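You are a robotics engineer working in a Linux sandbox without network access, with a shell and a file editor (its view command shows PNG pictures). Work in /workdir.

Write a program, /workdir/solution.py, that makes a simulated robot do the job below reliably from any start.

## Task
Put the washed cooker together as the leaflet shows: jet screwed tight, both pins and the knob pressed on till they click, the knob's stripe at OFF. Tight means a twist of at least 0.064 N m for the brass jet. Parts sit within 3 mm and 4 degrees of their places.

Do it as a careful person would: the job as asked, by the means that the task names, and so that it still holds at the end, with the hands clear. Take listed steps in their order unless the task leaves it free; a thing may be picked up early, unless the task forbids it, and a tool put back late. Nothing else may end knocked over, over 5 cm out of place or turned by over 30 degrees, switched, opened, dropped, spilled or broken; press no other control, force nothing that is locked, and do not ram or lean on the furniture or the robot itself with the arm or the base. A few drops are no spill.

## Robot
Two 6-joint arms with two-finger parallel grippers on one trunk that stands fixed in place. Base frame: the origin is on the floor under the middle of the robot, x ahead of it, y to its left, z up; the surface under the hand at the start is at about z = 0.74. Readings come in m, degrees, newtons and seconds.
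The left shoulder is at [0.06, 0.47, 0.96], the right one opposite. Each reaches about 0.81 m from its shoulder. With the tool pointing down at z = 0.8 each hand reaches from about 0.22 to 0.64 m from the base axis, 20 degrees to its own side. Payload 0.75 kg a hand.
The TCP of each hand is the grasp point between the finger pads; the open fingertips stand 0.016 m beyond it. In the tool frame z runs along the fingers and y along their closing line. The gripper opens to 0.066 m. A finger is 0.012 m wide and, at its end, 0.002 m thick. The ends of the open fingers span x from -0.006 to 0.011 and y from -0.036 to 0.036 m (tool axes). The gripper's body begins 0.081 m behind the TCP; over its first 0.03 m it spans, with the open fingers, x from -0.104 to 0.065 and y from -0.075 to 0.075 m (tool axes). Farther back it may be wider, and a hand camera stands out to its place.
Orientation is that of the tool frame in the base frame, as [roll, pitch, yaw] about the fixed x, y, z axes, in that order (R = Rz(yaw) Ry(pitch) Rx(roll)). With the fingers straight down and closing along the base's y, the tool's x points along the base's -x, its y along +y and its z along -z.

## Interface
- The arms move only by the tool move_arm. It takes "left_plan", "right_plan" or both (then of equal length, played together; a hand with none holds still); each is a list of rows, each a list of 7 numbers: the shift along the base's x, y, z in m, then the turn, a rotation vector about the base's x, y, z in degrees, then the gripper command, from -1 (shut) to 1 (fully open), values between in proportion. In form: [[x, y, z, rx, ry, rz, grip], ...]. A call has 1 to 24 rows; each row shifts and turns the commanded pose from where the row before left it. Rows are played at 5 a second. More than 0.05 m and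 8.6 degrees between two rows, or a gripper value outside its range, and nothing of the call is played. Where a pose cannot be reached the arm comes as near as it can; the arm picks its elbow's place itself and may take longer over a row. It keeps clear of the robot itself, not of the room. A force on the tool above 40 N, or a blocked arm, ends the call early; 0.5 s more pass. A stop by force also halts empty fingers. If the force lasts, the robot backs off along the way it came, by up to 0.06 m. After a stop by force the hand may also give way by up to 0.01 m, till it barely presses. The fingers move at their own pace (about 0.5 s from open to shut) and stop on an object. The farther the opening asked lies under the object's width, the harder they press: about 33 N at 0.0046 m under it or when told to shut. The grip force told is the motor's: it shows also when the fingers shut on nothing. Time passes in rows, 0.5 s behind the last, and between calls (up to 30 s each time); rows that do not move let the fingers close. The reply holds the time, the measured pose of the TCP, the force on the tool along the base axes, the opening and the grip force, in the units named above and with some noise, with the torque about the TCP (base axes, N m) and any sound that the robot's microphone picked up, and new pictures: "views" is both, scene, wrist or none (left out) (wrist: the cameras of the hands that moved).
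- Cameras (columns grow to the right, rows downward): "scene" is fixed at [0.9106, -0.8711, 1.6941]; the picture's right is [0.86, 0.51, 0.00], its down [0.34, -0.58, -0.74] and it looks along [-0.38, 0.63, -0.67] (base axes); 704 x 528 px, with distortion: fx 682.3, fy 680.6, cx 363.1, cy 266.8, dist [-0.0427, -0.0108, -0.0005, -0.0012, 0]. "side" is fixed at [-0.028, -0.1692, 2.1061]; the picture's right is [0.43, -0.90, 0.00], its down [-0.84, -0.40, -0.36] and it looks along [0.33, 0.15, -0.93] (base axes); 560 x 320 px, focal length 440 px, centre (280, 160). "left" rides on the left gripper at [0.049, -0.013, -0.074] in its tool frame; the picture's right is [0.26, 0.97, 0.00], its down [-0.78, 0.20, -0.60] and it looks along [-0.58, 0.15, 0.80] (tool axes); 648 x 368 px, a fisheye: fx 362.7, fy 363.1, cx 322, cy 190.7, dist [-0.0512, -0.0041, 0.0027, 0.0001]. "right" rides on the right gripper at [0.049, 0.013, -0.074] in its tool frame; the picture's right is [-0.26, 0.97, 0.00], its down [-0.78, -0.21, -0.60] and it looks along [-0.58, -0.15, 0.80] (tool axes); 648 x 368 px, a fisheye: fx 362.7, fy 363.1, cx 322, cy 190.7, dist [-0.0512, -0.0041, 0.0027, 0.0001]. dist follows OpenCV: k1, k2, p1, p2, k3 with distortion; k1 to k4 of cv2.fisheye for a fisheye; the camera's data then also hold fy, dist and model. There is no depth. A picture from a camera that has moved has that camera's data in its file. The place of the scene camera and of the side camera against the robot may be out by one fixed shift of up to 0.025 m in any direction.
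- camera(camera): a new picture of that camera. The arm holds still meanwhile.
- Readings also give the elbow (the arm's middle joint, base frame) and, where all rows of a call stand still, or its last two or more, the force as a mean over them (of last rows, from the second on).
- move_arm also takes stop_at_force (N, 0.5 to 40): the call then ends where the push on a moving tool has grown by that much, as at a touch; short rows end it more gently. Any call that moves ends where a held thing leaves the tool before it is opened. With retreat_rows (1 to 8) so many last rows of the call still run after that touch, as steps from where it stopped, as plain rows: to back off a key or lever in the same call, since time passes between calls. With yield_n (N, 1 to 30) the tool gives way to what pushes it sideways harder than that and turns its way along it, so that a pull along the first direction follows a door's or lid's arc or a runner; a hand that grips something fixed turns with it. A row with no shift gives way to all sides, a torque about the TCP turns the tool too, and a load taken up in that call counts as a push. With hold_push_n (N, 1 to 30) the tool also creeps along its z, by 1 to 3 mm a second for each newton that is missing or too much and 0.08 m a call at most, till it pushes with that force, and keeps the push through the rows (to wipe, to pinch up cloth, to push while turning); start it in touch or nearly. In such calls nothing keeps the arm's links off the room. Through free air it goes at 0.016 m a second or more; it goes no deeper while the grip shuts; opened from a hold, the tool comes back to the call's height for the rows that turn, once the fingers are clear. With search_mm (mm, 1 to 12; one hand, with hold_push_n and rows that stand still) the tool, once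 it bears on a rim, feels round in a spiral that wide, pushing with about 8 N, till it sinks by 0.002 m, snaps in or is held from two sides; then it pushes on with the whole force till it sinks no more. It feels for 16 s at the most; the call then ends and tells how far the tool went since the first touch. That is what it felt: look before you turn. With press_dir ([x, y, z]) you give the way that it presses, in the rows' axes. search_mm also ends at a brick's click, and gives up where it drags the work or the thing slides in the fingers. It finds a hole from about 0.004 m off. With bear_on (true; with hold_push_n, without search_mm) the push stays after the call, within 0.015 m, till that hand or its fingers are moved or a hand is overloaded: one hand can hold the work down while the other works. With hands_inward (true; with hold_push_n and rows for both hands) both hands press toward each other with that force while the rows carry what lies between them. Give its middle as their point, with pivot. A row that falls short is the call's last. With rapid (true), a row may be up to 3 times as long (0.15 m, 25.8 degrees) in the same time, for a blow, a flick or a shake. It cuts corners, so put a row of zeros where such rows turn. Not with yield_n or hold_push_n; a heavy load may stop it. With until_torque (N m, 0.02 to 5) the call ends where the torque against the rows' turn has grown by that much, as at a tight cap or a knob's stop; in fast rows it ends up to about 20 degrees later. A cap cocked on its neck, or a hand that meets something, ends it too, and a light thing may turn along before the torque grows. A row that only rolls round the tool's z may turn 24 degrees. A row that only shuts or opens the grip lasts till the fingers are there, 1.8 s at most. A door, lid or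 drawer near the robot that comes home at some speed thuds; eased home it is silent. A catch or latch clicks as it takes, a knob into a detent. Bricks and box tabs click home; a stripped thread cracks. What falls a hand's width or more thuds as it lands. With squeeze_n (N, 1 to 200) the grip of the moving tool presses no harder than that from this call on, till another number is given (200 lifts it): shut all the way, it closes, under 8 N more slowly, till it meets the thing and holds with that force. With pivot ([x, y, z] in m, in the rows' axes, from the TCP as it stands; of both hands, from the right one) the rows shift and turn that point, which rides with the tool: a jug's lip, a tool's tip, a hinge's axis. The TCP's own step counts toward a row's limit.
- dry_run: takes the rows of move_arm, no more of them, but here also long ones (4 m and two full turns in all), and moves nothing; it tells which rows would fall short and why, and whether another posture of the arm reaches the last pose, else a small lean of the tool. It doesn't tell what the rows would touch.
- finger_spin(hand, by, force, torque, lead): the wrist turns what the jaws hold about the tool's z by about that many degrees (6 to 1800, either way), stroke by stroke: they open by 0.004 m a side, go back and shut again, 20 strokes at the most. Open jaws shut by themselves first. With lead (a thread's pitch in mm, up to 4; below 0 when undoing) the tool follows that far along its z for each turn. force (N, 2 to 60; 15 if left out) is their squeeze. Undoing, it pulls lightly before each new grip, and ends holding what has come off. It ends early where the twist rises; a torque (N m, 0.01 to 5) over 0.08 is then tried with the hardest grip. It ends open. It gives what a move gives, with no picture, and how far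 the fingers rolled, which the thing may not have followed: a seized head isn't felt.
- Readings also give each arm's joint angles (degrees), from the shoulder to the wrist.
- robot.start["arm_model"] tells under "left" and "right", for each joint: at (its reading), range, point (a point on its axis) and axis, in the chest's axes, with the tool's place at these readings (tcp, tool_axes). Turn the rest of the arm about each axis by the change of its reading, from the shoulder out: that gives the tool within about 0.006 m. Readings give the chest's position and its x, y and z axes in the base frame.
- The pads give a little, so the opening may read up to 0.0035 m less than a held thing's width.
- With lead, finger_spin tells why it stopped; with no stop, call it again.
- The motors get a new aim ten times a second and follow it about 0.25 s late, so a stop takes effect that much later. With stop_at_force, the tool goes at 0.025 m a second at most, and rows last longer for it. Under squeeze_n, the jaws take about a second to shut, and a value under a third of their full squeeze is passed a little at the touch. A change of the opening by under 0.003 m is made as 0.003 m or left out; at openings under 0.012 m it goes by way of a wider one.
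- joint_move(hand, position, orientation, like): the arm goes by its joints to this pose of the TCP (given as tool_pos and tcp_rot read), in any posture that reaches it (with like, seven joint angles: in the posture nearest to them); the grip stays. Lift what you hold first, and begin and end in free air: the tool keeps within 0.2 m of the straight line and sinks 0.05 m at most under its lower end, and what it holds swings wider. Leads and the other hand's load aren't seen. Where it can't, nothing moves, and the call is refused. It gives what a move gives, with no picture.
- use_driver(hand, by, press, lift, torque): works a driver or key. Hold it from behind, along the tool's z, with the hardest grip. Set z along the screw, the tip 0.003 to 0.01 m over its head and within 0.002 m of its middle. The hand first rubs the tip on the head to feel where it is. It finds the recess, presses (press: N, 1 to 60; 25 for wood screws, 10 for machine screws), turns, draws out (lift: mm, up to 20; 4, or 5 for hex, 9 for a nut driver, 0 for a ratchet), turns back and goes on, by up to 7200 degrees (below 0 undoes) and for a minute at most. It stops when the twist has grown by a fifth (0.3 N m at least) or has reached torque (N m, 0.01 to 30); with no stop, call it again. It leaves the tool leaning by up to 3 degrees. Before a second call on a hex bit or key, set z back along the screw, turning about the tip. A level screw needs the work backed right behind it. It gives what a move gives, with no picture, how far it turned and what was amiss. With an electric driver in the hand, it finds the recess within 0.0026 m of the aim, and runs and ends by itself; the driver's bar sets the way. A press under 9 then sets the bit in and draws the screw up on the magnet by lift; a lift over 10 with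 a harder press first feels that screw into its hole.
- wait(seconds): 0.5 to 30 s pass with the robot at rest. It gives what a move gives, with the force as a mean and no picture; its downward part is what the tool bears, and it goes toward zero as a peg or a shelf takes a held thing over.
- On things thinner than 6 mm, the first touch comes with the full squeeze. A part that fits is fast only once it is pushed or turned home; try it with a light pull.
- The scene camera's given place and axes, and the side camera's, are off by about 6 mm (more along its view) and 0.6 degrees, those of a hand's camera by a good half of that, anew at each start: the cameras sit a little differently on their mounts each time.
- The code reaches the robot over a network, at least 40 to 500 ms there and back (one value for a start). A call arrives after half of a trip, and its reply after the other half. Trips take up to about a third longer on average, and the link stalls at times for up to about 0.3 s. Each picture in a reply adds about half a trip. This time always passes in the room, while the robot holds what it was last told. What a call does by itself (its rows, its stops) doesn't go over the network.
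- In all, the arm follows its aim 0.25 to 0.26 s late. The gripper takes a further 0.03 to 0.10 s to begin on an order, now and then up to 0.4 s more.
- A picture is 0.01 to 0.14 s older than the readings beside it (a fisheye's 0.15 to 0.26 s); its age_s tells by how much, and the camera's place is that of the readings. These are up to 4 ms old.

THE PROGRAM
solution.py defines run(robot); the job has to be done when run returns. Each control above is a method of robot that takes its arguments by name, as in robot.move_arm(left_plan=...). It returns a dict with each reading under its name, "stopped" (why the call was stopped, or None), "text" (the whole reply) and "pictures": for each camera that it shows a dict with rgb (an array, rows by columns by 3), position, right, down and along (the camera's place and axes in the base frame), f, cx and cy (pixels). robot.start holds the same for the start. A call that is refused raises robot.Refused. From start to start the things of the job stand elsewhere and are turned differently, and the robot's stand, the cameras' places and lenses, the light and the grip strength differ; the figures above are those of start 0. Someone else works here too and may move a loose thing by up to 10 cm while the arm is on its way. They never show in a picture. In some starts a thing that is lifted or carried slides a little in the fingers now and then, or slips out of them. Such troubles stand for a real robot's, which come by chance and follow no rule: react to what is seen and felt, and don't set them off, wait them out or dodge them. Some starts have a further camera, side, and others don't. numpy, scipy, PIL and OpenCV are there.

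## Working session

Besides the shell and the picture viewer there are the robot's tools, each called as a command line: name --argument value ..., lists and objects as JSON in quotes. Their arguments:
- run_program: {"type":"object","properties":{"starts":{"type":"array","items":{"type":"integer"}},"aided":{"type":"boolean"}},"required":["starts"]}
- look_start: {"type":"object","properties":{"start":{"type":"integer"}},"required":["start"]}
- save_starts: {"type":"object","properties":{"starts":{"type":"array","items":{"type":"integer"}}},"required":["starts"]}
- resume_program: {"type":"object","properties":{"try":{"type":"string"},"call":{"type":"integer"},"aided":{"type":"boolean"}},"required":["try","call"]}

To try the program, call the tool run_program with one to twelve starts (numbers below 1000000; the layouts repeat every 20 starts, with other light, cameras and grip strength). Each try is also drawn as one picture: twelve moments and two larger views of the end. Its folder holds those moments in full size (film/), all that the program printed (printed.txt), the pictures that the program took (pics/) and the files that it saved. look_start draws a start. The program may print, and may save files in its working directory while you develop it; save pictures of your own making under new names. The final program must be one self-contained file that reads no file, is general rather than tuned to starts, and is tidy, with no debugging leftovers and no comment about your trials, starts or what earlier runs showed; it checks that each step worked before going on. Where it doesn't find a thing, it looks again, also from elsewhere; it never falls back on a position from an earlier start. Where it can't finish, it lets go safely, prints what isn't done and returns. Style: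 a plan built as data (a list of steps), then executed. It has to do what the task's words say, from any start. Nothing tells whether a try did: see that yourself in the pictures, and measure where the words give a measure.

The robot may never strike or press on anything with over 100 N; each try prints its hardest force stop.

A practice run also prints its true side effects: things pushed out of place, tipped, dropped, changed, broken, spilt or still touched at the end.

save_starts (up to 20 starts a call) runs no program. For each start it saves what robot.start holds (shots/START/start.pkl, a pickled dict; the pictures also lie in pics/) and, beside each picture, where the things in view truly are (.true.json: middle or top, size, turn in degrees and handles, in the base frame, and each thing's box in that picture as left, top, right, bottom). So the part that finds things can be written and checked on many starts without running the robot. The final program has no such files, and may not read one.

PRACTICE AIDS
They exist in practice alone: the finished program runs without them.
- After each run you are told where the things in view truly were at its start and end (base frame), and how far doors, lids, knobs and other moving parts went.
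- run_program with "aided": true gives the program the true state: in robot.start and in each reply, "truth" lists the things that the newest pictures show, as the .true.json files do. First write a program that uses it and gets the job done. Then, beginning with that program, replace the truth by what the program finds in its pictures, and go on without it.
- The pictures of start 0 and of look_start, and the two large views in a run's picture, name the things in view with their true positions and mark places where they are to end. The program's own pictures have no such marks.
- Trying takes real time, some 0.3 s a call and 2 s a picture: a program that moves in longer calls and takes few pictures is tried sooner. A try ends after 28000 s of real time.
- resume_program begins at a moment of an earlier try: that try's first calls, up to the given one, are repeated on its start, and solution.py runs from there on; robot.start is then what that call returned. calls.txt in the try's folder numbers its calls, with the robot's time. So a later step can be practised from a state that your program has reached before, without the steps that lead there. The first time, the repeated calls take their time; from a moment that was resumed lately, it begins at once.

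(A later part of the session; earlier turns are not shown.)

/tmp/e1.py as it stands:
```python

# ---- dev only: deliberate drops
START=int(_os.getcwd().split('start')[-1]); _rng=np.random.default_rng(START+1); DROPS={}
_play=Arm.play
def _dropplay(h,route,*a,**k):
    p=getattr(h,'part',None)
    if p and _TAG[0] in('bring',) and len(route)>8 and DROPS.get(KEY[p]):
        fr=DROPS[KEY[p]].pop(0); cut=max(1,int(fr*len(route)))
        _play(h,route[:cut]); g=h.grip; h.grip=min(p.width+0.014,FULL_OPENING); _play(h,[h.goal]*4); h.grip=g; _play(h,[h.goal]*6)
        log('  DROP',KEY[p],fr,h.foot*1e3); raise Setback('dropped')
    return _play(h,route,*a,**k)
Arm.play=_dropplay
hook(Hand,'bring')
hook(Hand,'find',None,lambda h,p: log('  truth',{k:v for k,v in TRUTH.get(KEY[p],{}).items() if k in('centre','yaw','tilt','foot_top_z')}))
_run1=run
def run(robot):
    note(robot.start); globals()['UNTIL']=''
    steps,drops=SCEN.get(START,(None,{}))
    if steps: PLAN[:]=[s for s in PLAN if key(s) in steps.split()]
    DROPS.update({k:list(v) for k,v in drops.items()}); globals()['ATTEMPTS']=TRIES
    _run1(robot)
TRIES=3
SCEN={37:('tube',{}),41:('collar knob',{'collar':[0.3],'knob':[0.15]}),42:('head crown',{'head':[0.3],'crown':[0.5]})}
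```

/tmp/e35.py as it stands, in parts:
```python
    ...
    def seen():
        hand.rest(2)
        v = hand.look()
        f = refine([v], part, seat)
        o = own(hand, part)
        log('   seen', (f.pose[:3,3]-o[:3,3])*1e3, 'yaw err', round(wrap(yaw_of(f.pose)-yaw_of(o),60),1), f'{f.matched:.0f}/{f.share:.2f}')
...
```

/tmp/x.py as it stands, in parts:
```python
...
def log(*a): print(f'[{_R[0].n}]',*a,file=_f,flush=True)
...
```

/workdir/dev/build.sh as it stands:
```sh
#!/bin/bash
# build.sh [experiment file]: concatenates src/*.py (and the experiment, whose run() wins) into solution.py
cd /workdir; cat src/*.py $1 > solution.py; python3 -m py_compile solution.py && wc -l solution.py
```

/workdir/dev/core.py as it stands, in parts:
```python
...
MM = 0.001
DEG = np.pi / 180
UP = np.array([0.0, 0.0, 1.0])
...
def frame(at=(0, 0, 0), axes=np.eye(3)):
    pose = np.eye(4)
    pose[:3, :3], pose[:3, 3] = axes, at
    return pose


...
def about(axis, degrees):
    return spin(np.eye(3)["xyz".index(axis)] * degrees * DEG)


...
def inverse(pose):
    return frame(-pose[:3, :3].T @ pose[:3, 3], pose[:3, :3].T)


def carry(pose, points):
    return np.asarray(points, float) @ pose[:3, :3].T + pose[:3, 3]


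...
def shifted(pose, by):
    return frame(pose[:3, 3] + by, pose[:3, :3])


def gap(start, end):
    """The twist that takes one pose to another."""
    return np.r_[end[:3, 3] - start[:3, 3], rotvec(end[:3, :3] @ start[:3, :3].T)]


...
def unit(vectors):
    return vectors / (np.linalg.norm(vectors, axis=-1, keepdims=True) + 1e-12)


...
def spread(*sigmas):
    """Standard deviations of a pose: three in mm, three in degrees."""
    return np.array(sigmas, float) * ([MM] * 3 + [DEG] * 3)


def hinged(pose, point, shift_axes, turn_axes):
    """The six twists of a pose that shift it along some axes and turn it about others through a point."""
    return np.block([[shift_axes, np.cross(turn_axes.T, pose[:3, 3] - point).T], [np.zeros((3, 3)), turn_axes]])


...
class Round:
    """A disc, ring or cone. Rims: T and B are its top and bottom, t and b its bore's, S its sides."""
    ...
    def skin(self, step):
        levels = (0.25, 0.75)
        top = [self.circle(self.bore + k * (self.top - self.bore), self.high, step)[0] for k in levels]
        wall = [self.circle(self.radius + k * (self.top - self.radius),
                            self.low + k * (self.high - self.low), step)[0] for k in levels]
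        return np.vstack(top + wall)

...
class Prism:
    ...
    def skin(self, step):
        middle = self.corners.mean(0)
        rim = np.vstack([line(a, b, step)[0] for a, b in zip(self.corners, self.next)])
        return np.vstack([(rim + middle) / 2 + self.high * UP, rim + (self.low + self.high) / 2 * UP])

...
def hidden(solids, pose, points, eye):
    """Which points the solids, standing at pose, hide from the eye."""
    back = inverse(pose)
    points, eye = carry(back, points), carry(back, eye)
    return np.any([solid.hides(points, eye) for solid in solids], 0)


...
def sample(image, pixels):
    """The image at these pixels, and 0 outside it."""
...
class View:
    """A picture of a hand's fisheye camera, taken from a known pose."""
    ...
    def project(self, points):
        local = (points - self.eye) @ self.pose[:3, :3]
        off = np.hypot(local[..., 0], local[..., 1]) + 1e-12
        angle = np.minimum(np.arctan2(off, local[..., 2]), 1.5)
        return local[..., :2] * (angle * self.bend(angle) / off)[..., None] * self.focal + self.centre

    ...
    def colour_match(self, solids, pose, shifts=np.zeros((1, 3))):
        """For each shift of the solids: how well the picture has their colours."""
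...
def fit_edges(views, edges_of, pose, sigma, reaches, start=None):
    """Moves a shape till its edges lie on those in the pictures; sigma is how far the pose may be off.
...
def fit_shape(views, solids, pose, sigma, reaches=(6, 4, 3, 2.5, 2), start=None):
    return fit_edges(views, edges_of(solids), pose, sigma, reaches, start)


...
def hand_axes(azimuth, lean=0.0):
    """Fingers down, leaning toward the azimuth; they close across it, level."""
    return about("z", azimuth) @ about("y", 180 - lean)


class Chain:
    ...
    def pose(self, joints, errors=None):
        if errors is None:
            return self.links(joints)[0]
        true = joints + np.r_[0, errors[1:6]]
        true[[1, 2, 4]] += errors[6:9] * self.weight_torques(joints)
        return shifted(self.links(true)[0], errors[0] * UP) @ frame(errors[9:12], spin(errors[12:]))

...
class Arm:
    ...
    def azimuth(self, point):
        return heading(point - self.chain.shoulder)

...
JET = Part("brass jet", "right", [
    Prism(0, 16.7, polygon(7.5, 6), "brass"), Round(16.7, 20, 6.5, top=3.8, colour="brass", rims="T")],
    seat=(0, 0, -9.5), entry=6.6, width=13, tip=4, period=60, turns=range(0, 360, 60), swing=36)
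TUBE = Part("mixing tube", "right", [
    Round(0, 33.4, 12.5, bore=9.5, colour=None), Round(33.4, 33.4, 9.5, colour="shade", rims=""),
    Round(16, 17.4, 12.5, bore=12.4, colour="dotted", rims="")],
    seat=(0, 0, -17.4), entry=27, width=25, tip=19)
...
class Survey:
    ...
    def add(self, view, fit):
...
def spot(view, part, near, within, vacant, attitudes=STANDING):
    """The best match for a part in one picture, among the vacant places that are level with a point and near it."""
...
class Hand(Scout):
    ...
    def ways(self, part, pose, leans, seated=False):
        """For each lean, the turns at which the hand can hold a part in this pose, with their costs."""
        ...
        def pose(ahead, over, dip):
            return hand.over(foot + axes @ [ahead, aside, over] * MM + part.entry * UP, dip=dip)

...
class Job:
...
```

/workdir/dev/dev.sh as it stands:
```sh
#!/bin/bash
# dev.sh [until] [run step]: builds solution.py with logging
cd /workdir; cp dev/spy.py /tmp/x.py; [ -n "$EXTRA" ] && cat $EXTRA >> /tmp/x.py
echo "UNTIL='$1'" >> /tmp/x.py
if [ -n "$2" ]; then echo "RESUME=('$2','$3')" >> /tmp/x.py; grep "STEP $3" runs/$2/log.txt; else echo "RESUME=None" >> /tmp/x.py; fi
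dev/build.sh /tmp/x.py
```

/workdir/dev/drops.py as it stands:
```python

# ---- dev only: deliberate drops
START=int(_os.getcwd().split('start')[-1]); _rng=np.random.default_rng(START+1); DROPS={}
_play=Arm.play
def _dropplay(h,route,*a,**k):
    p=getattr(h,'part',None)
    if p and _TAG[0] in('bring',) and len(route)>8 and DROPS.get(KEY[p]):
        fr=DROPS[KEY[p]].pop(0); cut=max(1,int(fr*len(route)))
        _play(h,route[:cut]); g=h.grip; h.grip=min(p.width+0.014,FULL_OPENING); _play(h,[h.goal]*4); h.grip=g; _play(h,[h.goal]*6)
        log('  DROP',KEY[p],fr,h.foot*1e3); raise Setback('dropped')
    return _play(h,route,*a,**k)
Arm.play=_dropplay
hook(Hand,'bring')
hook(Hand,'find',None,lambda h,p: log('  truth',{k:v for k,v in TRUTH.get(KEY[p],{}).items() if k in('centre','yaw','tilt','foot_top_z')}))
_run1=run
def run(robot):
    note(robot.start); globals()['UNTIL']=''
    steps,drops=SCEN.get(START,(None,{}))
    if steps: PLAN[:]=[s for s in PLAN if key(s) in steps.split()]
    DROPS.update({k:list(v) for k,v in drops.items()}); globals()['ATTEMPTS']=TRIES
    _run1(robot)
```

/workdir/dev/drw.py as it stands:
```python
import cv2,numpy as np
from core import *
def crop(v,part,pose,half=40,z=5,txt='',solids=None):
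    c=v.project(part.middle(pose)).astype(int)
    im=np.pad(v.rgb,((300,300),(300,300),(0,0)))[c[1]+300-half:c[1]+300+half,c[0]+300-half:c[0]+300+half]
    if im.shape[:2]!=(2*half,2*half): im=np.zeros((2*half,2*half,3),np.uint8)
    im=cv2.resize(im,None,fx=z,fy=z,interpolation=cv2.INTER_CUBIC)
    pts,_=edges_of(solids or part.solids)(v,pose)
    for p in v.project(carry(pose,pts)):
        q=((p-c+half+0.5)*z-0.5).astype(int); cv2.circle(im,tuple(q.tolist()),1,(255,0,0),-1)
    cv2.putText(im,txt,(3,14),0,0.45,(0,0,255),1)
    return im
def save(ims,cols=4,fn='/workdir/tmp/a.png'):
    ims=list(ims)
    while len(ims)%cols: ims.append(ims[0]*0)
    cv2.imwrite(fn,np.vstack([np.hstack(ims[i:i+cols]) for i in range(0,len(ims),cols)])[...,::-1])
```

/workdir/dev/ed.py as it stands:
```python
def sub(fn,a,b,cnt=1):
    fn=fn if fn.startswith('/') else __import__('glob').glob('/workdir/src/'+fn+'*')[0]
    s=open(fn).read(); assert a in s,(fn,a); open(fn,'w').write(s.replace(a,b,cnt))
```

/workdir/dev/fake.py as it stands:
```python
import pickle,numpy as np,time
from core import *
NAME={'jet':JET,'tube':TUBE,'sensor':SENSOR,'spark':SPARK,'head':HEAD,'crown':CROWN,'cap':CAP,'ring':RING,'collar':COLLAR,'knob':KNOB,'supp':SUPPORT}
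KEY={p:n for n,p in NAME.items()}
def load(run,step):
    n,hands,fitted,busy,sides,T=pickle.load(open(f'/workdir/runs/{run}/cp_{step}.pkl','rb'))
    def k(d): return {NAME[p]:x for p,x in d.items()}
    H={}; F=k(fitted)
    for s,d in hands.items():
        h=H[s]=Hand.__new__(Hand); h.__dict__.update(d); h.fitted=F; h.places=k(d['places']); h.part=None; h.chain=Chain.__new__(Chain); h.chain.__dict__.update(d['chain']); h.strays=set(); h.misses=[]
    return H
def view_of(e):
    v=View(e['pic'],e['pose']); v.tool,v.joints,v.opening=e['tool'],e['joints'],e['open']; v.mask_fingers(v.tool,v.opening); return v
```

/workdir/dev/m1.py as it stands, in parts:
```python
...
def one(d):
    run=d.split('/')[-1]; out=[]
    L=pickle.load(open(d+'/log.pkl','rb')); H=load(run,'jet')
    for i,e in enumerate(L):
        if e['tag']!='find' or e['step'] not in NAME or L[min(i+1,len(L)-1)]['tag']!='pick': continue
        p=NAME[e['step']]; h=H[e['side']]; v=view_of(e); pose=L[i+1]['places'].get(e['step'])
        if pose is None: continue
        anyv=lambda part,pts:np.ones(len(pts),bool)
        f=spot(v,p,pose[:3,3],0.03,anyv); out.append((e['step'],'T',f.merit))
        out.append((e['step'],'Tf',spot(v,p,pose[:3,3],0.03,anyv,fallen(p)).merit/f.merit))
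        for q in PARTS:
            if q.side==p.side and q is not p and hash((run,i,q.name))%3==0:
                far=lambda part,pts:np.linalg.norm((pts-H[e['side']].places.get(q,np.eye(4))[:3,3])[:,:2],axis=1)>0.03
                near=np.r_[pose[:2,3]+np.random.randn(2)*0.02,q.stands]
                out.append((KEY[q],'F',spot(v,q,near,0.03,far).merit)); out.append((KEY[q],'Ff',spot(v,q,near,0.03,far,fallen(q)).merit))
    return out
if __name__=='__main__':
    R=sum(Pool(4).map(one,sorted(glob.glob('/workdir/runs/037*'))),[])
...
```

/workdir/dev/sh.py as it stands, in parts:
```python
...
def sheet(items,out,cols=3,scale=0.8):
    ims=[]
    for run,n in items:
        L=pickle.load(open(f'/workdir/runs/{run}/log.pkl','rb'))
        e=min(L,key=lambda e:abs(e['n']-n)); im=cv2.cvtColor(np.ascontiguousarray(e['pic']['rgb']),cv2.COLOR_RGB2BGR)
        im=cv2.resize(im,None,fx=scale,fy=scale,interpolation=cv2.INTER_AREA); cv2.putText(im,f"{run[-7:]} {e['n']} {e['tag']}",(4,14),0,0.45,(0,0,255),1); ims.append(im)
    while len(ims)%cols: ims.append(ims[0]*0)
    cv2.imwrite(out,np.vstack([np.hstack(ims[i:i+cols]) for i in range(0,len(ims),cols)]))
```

```bash
cd /workdir; sed -n '/survey tube/p;/STEP tube/,/SETBACK/p' runs/041_start44/log.txt | cut -c1-160 | head -30; grep -B8 -A2 "fell short" runs/041_start47/log.txt | cut -c1-250 | head -14; cd dev; python3 - <<'EOF'
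import pickle,glob,cv2,numpy as np
from fake import *
from drw import save
ims=[]
for d in sorted(glob.glob('/workdir/runs/041*')):
    L=pickle.load(open(d+'/log.pkl','rb')); seen=set()
    for e in L:
        if e['tag']=='close' and e['step'] not in seen:
            seen.add(e['step']); t=e['truth'][e['step']]; p=NAME[e['step']]
            if t['tilt']==0 and (abs(t['foot_top_z'][0]-0.744)<0.002 or abs(t['foot_top_z'][0]-0.81)<0.002) and not p.slender: continue
            if t['tilt']==0 and p in (JET,TUBE) : continue
            v=view_of(e); c=v.project(np.array(t['centre'])).astype(int); half=170 if p.radius>0.05 else 110 if p.radius>0.02 else 70
            im=np.pad(v.rgb,((300,300),(300,300),(0,0)))[c[1]+300-half:c[1]+300+half,c[0]+300-half:c[0]+300+half]
            im=cv2.resize(im,(220,220),interpolation=cv2.INTER_AREA); cv2.putText(im,f"{d[-2:]} {e['step']} t{t['tilt']}",(3,14),0,0.5,(255,0,0),1); ims.append(im)
save(ims,7)
EOF
```

```text
[86]   survey tube (array([ 626.6, -365.4,  745. ]), 'T-err [7.8 0.7 1. ] Ttilt 0')
[119] STEP tube
[122]     spot False 0.40 0.54 at [ 622.3 -364.7  744.9] tilt 0 -7
[122]     spot True 0.25 0.25 at [ 609.2 -353.9  750.7] tilt 91 -30
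[128]     guesses 0 0.13 [([623, -366, 760], 0)] 0s
[131]     spot False 0.44 0.54 at [ 622.4 -364.7  744.6] tilt 0 1
[131]     spot True 0.25 0.26 at [ 608.3 -354.6  752.1] tilt 90 -27
[131]     guesses 1 0.13 [] 2s
[143]     guesses 0 0.35 [([625, -365, 761], 0)] 2s
[146]     spot False 0.38 0.48 at [ 622.5 -364.4  744.6] tilt 0 7
[146]     spot True 0.23 0.24 at [ 609.3 -353.6  751. ] tilt 91 -29
[146]     guesses 1 0.35 [([634, -364, 751], 90), ([568, -112, 757], 90), ([593, -109, 757], 90)] 8s
[149]     spot False 0.42 0.53 at [ 622.1 -365.4  745. ] tilt 0 -22
[149]     spot True 0.26 0.30 at [ 656.1 -377.   756.9] tilt 91 155
[152]     spot False 0.17 0.20 at [ 590.1 -112.9  743.7] tilt 0 -80
[152]     spot True 0.40 0.49 at [585.4 -90.2 762.4] tilt 97 -89
[155]     spot False 0.15 0.18 at [ 593.6 -112.6  744. ] tilt 0 -80
[155]     spot True 0.32 0.46 at [594.7 -90.8 767.6] tilt 97 -88
[173]     guesses 0 0.35 [([622, -366, 761], 0)] 2s
[176]     spot False 0.43 0.52 at [ 622.4 -364.8  744.5] tilt 0 12
[176]     spot True 0.27 0.27 at [ 607.2 -355.8  752.9] tilt 90 -24
[176]     guesses 1 0.35 [([628, -368, 755], 89)] 11s
[179]     spot False 0.39 0.49 at [ 622.3 -364.9  744.7] tilt 0 19
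[179]     spot True 0.25 0.25 at [ 607.1 -356.7  752.2] tilt 91 -23
[179] SETBACK the mixing tube is not to be seen
[351]   held [ 0.1  0.1 -0.4 -0.1  0.5  0. ] 184/0.78 1 open 47.9 T-err [ 2.6  0.3 -1. ] Ttilt 0
[356] DROPPED collar 0.16 foot [315.7 198.7 850.3] -> [317. 303. 773.] on cooker [-160.2  311.3  -36.5] tilt 0 [0.769, 0.778]
[365] STEP knob
[368]     spot False 0.14 0.32 at [316.2 297.8 740.1] tilt 0 -110
[374]     guesses 0 0.13 [] 1s
[386]     guesses 0 0.35 [([571, 265, 756], 0), ([200, 203, 756], 0)] 3s
[389]     spot False 0.18 0.27 at [573.1 260.8 743.7] tilt 0 85
[390]    SHORT ["left hand out of reach, approached as far as the arm can: row 23 (row 23: the arm would meet the robot's body; short by 0.009 m and 0.0 degrees)"]
[390] SETBACK the left arm fell short
[390]   RECOVER  the left arm fell short 
[394] STEP supp
[397]     spot False 0.78 0.78 at [461.8 275.5 743.4] tilt 0 161
```

View /workdir/tmp/a.png

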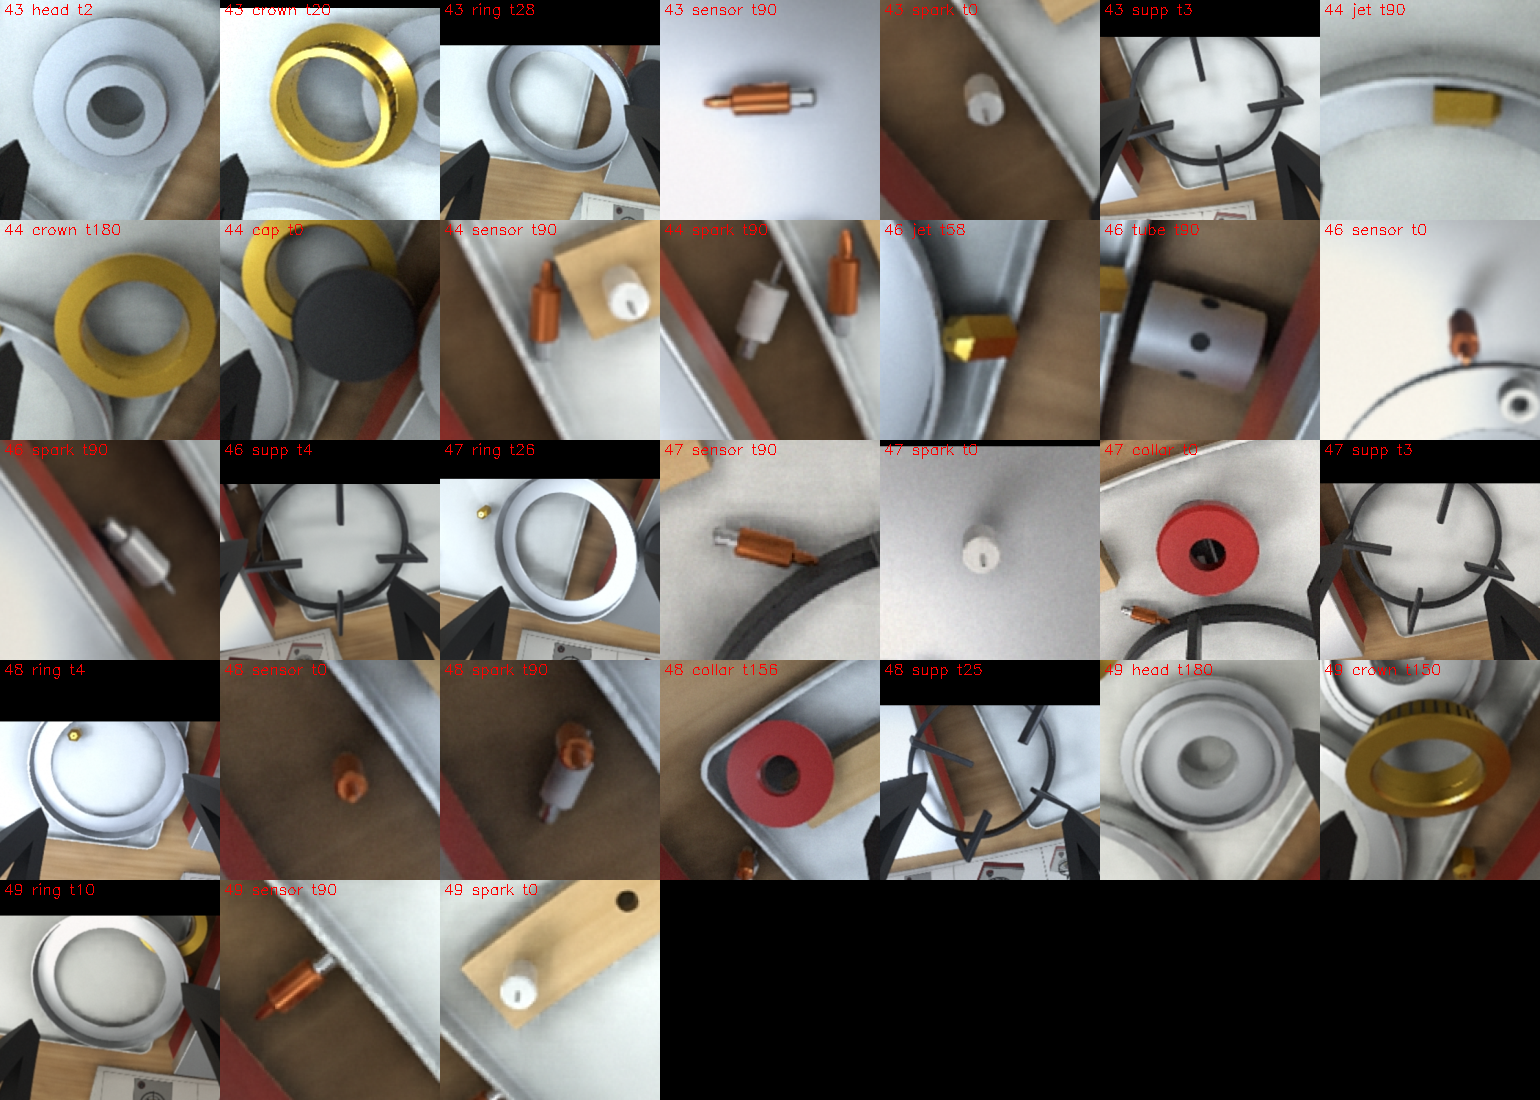

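```bash
cd /workdir/dev; python3 - <<'EOF'
import pickle,glob,cv2,numpy as np
from fake import *
from drw import *
ims=[]
for d in sorted(glob.glob('/workdir/runs/041*'))+['/workdir/runs/037_start38','/workdir/runs/037_start32']:
    L=pickle.load(open(d+'/log.pkl','rb'))
    e=[e for e in L if e['step']=='tube' and e['tag']=='find'][0]; v=view_of(e)
    c=np.array(e['truth']['tube']['centre']); 
    f=spot(v,TUBE,np.r_[c[:2],TUBE.stands],0.03,lambda p,x:np.ones(len(x),bool))
    cs=[v.colour_match([s],f.pose)[0] for s in TUBE.solids[1:]]
    pts=carry(f.pose,TUBE.solids[1].skin(3*MM)); tot=v.image.sum(2)+20
    per=[fit_shape([v],[Round(0,33.4,12.5,bore=9.5,rims=r)],f.pose,spread(.01,.01,.01,.01,.01,0),(2,)) for r in 'TtBbS']
    print(d[-2:],f'{f.merit:.2f} {f.share:.2f}',np.round(cs,2),'bore',np.round(np.percentile(sample(tot,v.project(pts)),[10,50,90])/np.percentile(tot,90),2),[f'{x.matched:.0f}/{x.expected}' for x in per])
    ims.append(crop(v,TUBE,f.pose,50,3.4))
save(ims)
EOF
```

```text
43 0.74 0.74 [0.88 0.68] bore [0.27 0.35 0.54] ['32/43', '30/33', '15/22', '8/10', '22/36']
44 0.40 0.53 [0.53 0.26] bore [0.31 0.53 0.72] ['22/44', '27/33', '11/22', '9/10', '10/36']
46 0.46 0.63 [0.48 0.35] bore [0.42 0.51 0.69] ['28/43', '30/33', '9/23', '9/9', '15/36']
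47 0.68 0.71 [0.77 0.59] bore [0.31 0.38 0.61] ['30/44', '30/33', '12/23', '6/7', '23/36']
48 0.52 0.64 [0.56 0.35] bore [0.29 0.53 0.69] ['21/43', '29/33', '11/22', '11/11', '22/36']
49 0.50 0.61 [0.64 0.39] bore [0.42 0.5  0.69] ['21/43', '28/33', '11/22', '7/8', '20/36']
38 0.53 0.59 [0.76 0.4 ] bore [0.33 0.4  0.63] ['25/42', '29/31', '9/22', '9/9', '10/34']
32 0.56 0.58 [0.74 0.54] bore [0.33 0.44 0.63] ['22/42', '29/32', '7/22', '6/8', '17/36']
```

View /workdir/tmp/a.png

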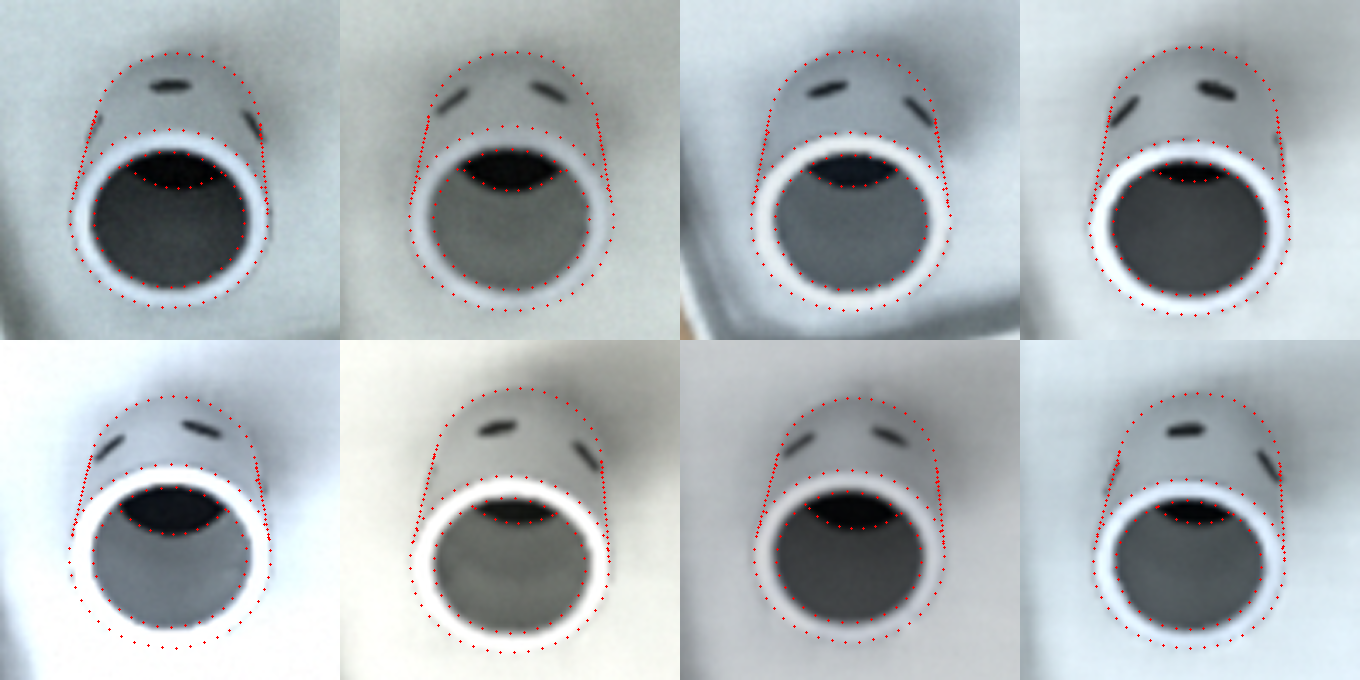

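```bash
cd /workdir/dev; python3 - <<'EOF'
from ed import sub
sub('e_','''    Round(0, 33.4, 12.5, bore=9.5, colour=None), Round(33.4, 33.4, 9.5, colour="shade", rims=""),
    Round(16, 17.4, 12.5, bore=12.4, colour="dotted", rims="")],''','''    Round(0, 1.7, 12.5, bore=11.2, colour=None, rims="Bb"), Round(1.7, 33.4, 12.5, bore=9.5, colour=None, rims="TtbS"),
    Round(16, 17.4, 12.5, bore=12.4, colour="dotted", rims=""), Round(33.4, 33.4, 7, colour="shade", rims="")],''')
sub('c_','shade=[(-0.08, -0.08, -1), (0.12, 0.1, 0.55)]','shade=[(-0.08, -0.08, -1), (0.12, 0.1, 0.64)]')
EOF
cat ../src/*.py > core.py; cat > tubeend.py <<'EOF'
import pickle,glob,cv2,numpy as np,sys
from fake import *
def items(run):
    L=pickle.load(open(f'{run}/log.pkl','rb'))
    for i,e in enumerate(L):
        if e['step']!='tube': continue
        if e['part']=='tube': yield e,e['tool']@e['held']
        elif e['tag']=='pick' and 'tube' in e['places']: yield e,e['places']['tube']
FLIP=frame([0,0,TUBE.height],about('x',180))
def test(e,pose):
    v=View(e['pic'],e['pose'])
    if carry(inverse(pose),v.eye)[2]<0.017: pose=pose@FLIP
    d=carry(inverse(pose),v.eye)-TUBE.height*UP
    out=[]
    for solids,p in (([Round(0,33.4,12.5,bore=9.5,rims='Tt')],pose),([Round(0,1.7,12.5,bore=11.2,rims='Bb'),Round(1.7,33.4,12.5,bore=9.5,rims='b')],pose@FLIP)):
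        def edges(view,q):
            eye=carry(inverse(q),view.eye); es=[x for s in solids for x in s.edges(eye,1*MM)]; pts,ways=(np.vstack(c) for c in zip(*es)); seen=~hidden(solids,np.eye(4),pts,eye); return pts[seen],ways[seen]
        sig=hinged(p,carry(pose,TUBE.height*UP),np.eye(3),np.eye(3))*spread(1.5,1.5,1.5,2,2,2)
        f=max((fit_edges([v],edges,p,sig,(6,4,3,2,2),shifted(p,pose[:3,2]*k*MM)) for k in (-1.5,0,1.5)),key=lambda f:f.matched); out.append(f)
    return f"d{np.linalg.norm(d)*1e3:.0f}a{np.arccos(unit(d)[2])/DEG:.0f}:{out[0].matched:.0f}/{out[1].matched:.0f}"
if __name__=='__main__':
  for pat in sys.argv[1:]:
    for run in sorted(glob.glob('/workdir/runs/'+pat)):
        print(run[-11:],' '.join(test(e,p) for e,p in items(run)))
EOF
python3 tubeend.py '040_start37' '041*' '037*'
```

```text
040_start37 d102a51:80/124 d81a38:82/118 d81a38:85/115 d99a36:83/102 d83a46:81/125 d83a47:93/125
041_start43 d109a33:102/103 d92a42:105/110
041_start44 
041_start46 d102a42:93/108 d88a51:113/103
041_start47 d109a40:93/85 d93a48:97/105
041_start48 d109a35:82/93 d94a42:91/101
041_start49 d103a34:84/86 d87a39:76/88
037_start20 d103a57:100/83 d93a68:103/83 d93a69:100/90
037_start21 d107a53:103/112 d95a63:96/91 d95a63:96/88
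037_start24 d105a53:113/122 d93a62:99/103 d93a62:96/101
037_start25 d103a54:113/109 d92a66:103/98 d92a66:52/94
037_start26 d99a40:103/113 d83a49:110/101 d83a49:85/87
037_start27 d104a33:92/80 d88a41:94/100 d88a41:87/87
037_start28 d112a38:106/108 d95a46:107/106 d95a46:88/86
037_start29 d110a31:81/79 d93a38:77/83 d93a38:107/94 d92a38:106/97 d92a38:112/102
037_start30 d105a39:100/83 d89a47:113/106 d90a48:91/93
037_start31 d104a44:98/95 d89a55:104/96 d89a55:90/89
037_start32 d111a39:102/95 d95a48:103/102 d94a47:95/89
037_start38 d102a49:103/107 d90a60:102/94 d90a61:92/78
```

```bash
cd /workdir; (cat dev/drops.py; cat <<'EOF'
TRIES=2
SCEN={s:('tube',{}) for s in (57,77,97,117,137,157)}
_fin=Job.finish
def _finish(job):
    _fin(job)
    if START!=57: return
    h=job.hands['right']
    for y in (-0.05,-0.2,-0.35):
        for z in (0.76,0.82,0.9):
            for lean in (0,):
                here=h.command; tgt=frame([0.36,y,z],hand_axes(h.azimuth(np.array([0.3,y,0])),lean)); g=gap(here,tgt)
                rows=[[*g[:3].round(4),*(g[3:]/DEG).round(1),1]]+[[-0.01,0,0,0,0,0,1]]*22
                t=h.robot.dry_run(right_plan=[[float(x) for x in r] for r in rows])['text']
                log('PROBE',y,z,t[:200].replace('\n',' '))
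Job.finish=_finish
EOF
) > /tmp/e1.py; EXTRA=/tmp/e1.py dev/dev.sh
```

```text
1992 solution.py
```

run_program --starts '[57,77,97]' --aided true

```text
start 57: the program ran to its end; ended at 199 s after 119 calls; force stops 0; side effects: none; picture: runs/042_start57/film.png
truly, at the start (base frame, m): spare cooker body middle [0.471, -0.024, 0.785], turned -86.0 degrees; mixing tube middle [0.66, -0.437, 0.752], turned 84.0 degrees; burner head middle [0.352, -0.244, 0.755], turned -90.0 degrees; brass burner crown middle [0.352, -0.346, 0.754], turned -90.0 degrees; burner cap middle [0.405, -0.431, 0.751], turned -90.0 degrees; drip ring middle [0.522, -0.294, 0.753], turned -90.0 degrees; spare pan support middle [0.508, 0.302, 0.774], turned -83.0 degrees; knob collar middle [0.338, 0.366, 0.748], turned -38.0 degrees; brass jet middle [0.49, -0.433, 0.754], turned 90.0 degrees; spare cooker knob middle [0.317, 0.296, 0.756], turned -173.0 degrees; spark pin middle [0.349, 0.187, 0.765], turned 97.0 degrees; flame sensor middle [0.344, 0.227, 0.765], turned 97.0 degrees; pin block middle [0.346, 0.207, 0.75], turned -83.0 degrees; burner tray middle [0.46, -0.33, 0.747], turned -90.0 degrees; pan support tray middle [0.454, 0.296, 0.747], turned -83.0 degrees
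truly, at the end (base frame, m): spare cooker body middle [0.471, -0.024, 0.785], turned -86.0 degrees; mixing tube middle [0.66, -0.437, 0.752], turned 84.0 degrees; burner head middle [0.352, -0.244, 0.755], turned -90.0 degrees; brass burner crown middle [0.352, -0.346, 0.754], turned -90.0 degrees; burner cap middle [0.405, -0.431, 0.751], turned -90.0 degrees; drip ring middle [0.522, -0.294, 0.753], turned -90.0 degrees; spare pan support middle [0.508, 0.302, 0.774], turned -83.0 degrees; knob collar middle [0.338, 0.366, 0.748], turned -38.0 degrees; brass jet middle [0.49, -0.433, 0.754], turned 90.0 degrees; spare cooker knob middle [0.317, 0.296, 0.756], turned -173.0 degrees; spark pin middle [0.349, 0.187, 0.765], turned 97.0 degrees; flame sensor middle [0.344, 0.227, 0.765], turned 97.0 degrees; burner tray middle [0.46, -0.33, 0.747], turned -90.0 degrees; pan support tray middle [0.454, 0.296, 0.747], turned -83.0 degrees; pin block middle [0.346, 0.207, 0.75], turned -83.0 degrees; blue t-shirt middle [0.513, 0.749, 0.772], its own corners (two of the hem, then the upper outer ends) [[0.434, 0.745, 0.741], [0.506, 0.753, 0.741], [0.562, 0.651, 0.741], [0.458, 0.826, 0.741]], the middle of its top edge [0.597, 0.727, 0.745], 20% lying open
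mixing tube: the right arm fell short
mixing tube: the right arm fell short
Not done: mixing tube (set down).

start 77: the program ran to its end; ended at 451 s after 235 calls; force stops 0; side effects: none; picture: runs/042_start77/film.png
truly, at the start (base frame, m): spare cooker body middle [0.471, -0.024, 0.785], turned -86.0 degrees; mixing tube middle [0.66, -0.437, 0.752], turned 84.0 degrees; burner head middle [0.352, -0.244, 0.755], turned -90.0 degrees; brass burner crown middle [0.352, -0.346, 0.754], turned -90.0 degrees; burner cap middle [0.405, -0.431, 0.751], turned -90.0 degrees; drip ring middle [0.522, -0.294, 0.753], turned -90.0 degrees; spare pan support middle [0.508, 0.302, 0.774], turned -83.0 degrees; knob collar middle [0.338, 0.366, 0.748], turned -38.0 degrees; brass jet middle [0.49, -0.433, 0.754], turned 90.0 degrees; spare cooker knob middle [0.317, 0.296, 0.756], turned -173.0 degrees; spark pin middle [0.349, 0.187, 0.765], turned 97.0 degrees; flame sensor middle [0.344, 0.227, 0.765], turned 97.0 degrees; pin block middle [0.346, 0.207, 0.75], turned -83.0 degrees; pan support tray middle [0.454, 0.296, 0.747], turned -83.0 degrees; burner tray middle [0.46, -0.33, 0.747], turned -90.0 degrees
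truly, at the end (base frame, m): 
mixing tube: the mixing tube does not get to its seat
The cooker is put together.

start 97: the program ran to its end; ended at 362 s after 180 calls; force stops 0; side effects: none; picture: runs/042_start97/film.png
truly, at the start (base frame, m): spare cooker body middle [0.471, -0.024, 0.785], turned -86.0 degrees; mixing tube middle [0.66, -0.437, 0.752], turned 84.0 degrees; burner head middle [0.352, -0.244, 0.755], turned -90.0 degrees; brass burner crown middle [0.352, -0.346, 0.754], turned -90.0 degrees; burner cap middle [0.405, -0.431, 0.751], turned -90.0 degrees; drip ring middle [0.522, -0.294, 0.753], turned -90.0 degrees; spare pan support middle [0.508, 0.302, 0.774], turned -83.0 degrees; knob collar middle [0.338, 0.366, 0.748], turned -38.0 degrees; brass jet middle [0.49, -0.433, 0.754], turned 90.0 degrees; spare cooker knob middle [0.317, 0.296, 0.756], turned -173.0 degrees; spark pin middle [0.349, 0.187, 0.765], turned 97.0 degrees; flame sensor middle [0.344, 0.227, 0.765], turned 97.0 degrees; pin block middle [0.346, 0.207, 0.75], turned -83.0 degrees; pan support tray middle [0.454, 0.296, 0.747], turned -83.0 degrees; burner tray middle [0.46, -0.33, 0.747], turned -90.0 degrees
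truly, at the end (base frame, m): spare cooker body middle [0.471, -0.024, 0.785], turned -86.0 degrees; mixing tube middle [0.496, -0.023, 0.809], turned 92.0 degrees; burner head middle [0.352, -0.244, 0.755], turned -90.0 degrees; brass burner crown middle [0.352, -0.346, 0.754], turned -90.0 degrees; burner cap middle [0.405, -0.431, 0.751], turned -90.0 degrees; drip ring middle [0.522, -0.294, 0.753], turned -90.0 degrees; spare pan support middle [0.508, 0.302, 0.774], turned -83.0 degrees; knob collar middle [0.338, 0.366, 0.748], turned -38.0 degrees; brass jet middle [0.49, -0.433, 0.754], turned 90.0 degrees; spare cooker knob middle [0.317, 0.296, 0.756], turned -173.0 degrees; spark pin middle [0.349, 0.187, 0.765], turned 97.0 degrees; flame sensor middle [0.344, 0.227, 0.765], turned 97.0 degrees; burner tray middle [0.46, -0.33, 0.747], turned -90.0 degrees; pan support tray middle [0.454, 0.296, 0.747], turned -83.0 degrees; pin block middle [0.346, 0.207, 0.75], turned -83.0 degrees; blue t-shirt middle [0.513, 0.749, 0.772], its own corners (two of the hem, then the upper outer ends) [[0.434, 0.745, 0.741], [0.506, 0.753, 0.741], [0.562, 0.651, 0.741], [0.458, 0.826, 0.741]], the middle of its top edge [0.597, 0.727, 0.745], 20% lying open
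The cooker is put together.
```

```bash
cd /workdir; wc -l src/*.py; ls dev; ls runs | tail -30
```

```text
  109 src/a_geometry.py
  137 src/b_shapes.py
  239 src/c_view.py
  273 src/d_arm.py
   99 src/e_parts.py
   87 src/f_survey.py
   78 src/f_zfind.py
   54 src/g_work.py
  178 src/h_scout.py
  192 src/i_hand.py
  174 src/j_fit.py
   54 src/j_zway.py
  166 src/k_job.py
 1840 total
b2.py
b3.py
base0.py
bodyfit.py
build.sh
col.py
cookfit.py
core.py
d1.py
d2.py
dev.sh
drops.py
drw.py
ed.py
fake.py
fing.py
fing2.py
jx.py
kin0.py
lay.py
m1.py
models.py
mont.py
p1.py
p2.py
plan0.py
plot.py
rim2.py
rim3.py
rimfit.py
s1.py
s2.py
sh.py
shapefit.py
sheet.py
show.py
spy.py
t1.py
t2.py
t3.py
t4.py
t5.py
t6.py
t7.py
tubeend.py
v1.py
v2.py
verdict.py
vis0.py
x0.py
x1.py
z.py
036_start3
036_start4
037_start20
037_start21
037_start24
037_start25
037_start26
037_start27
037_start28
037_start29
037_start30
037_start31
037_start32
037_start38
038_start31
039_start30
039_start37
039_start38
040_start37
040_start41
040_start42
041_start43
041_start44
041_start46
041_start47
041_start48
041_start49
042_start57
042_start77
042_start97
```

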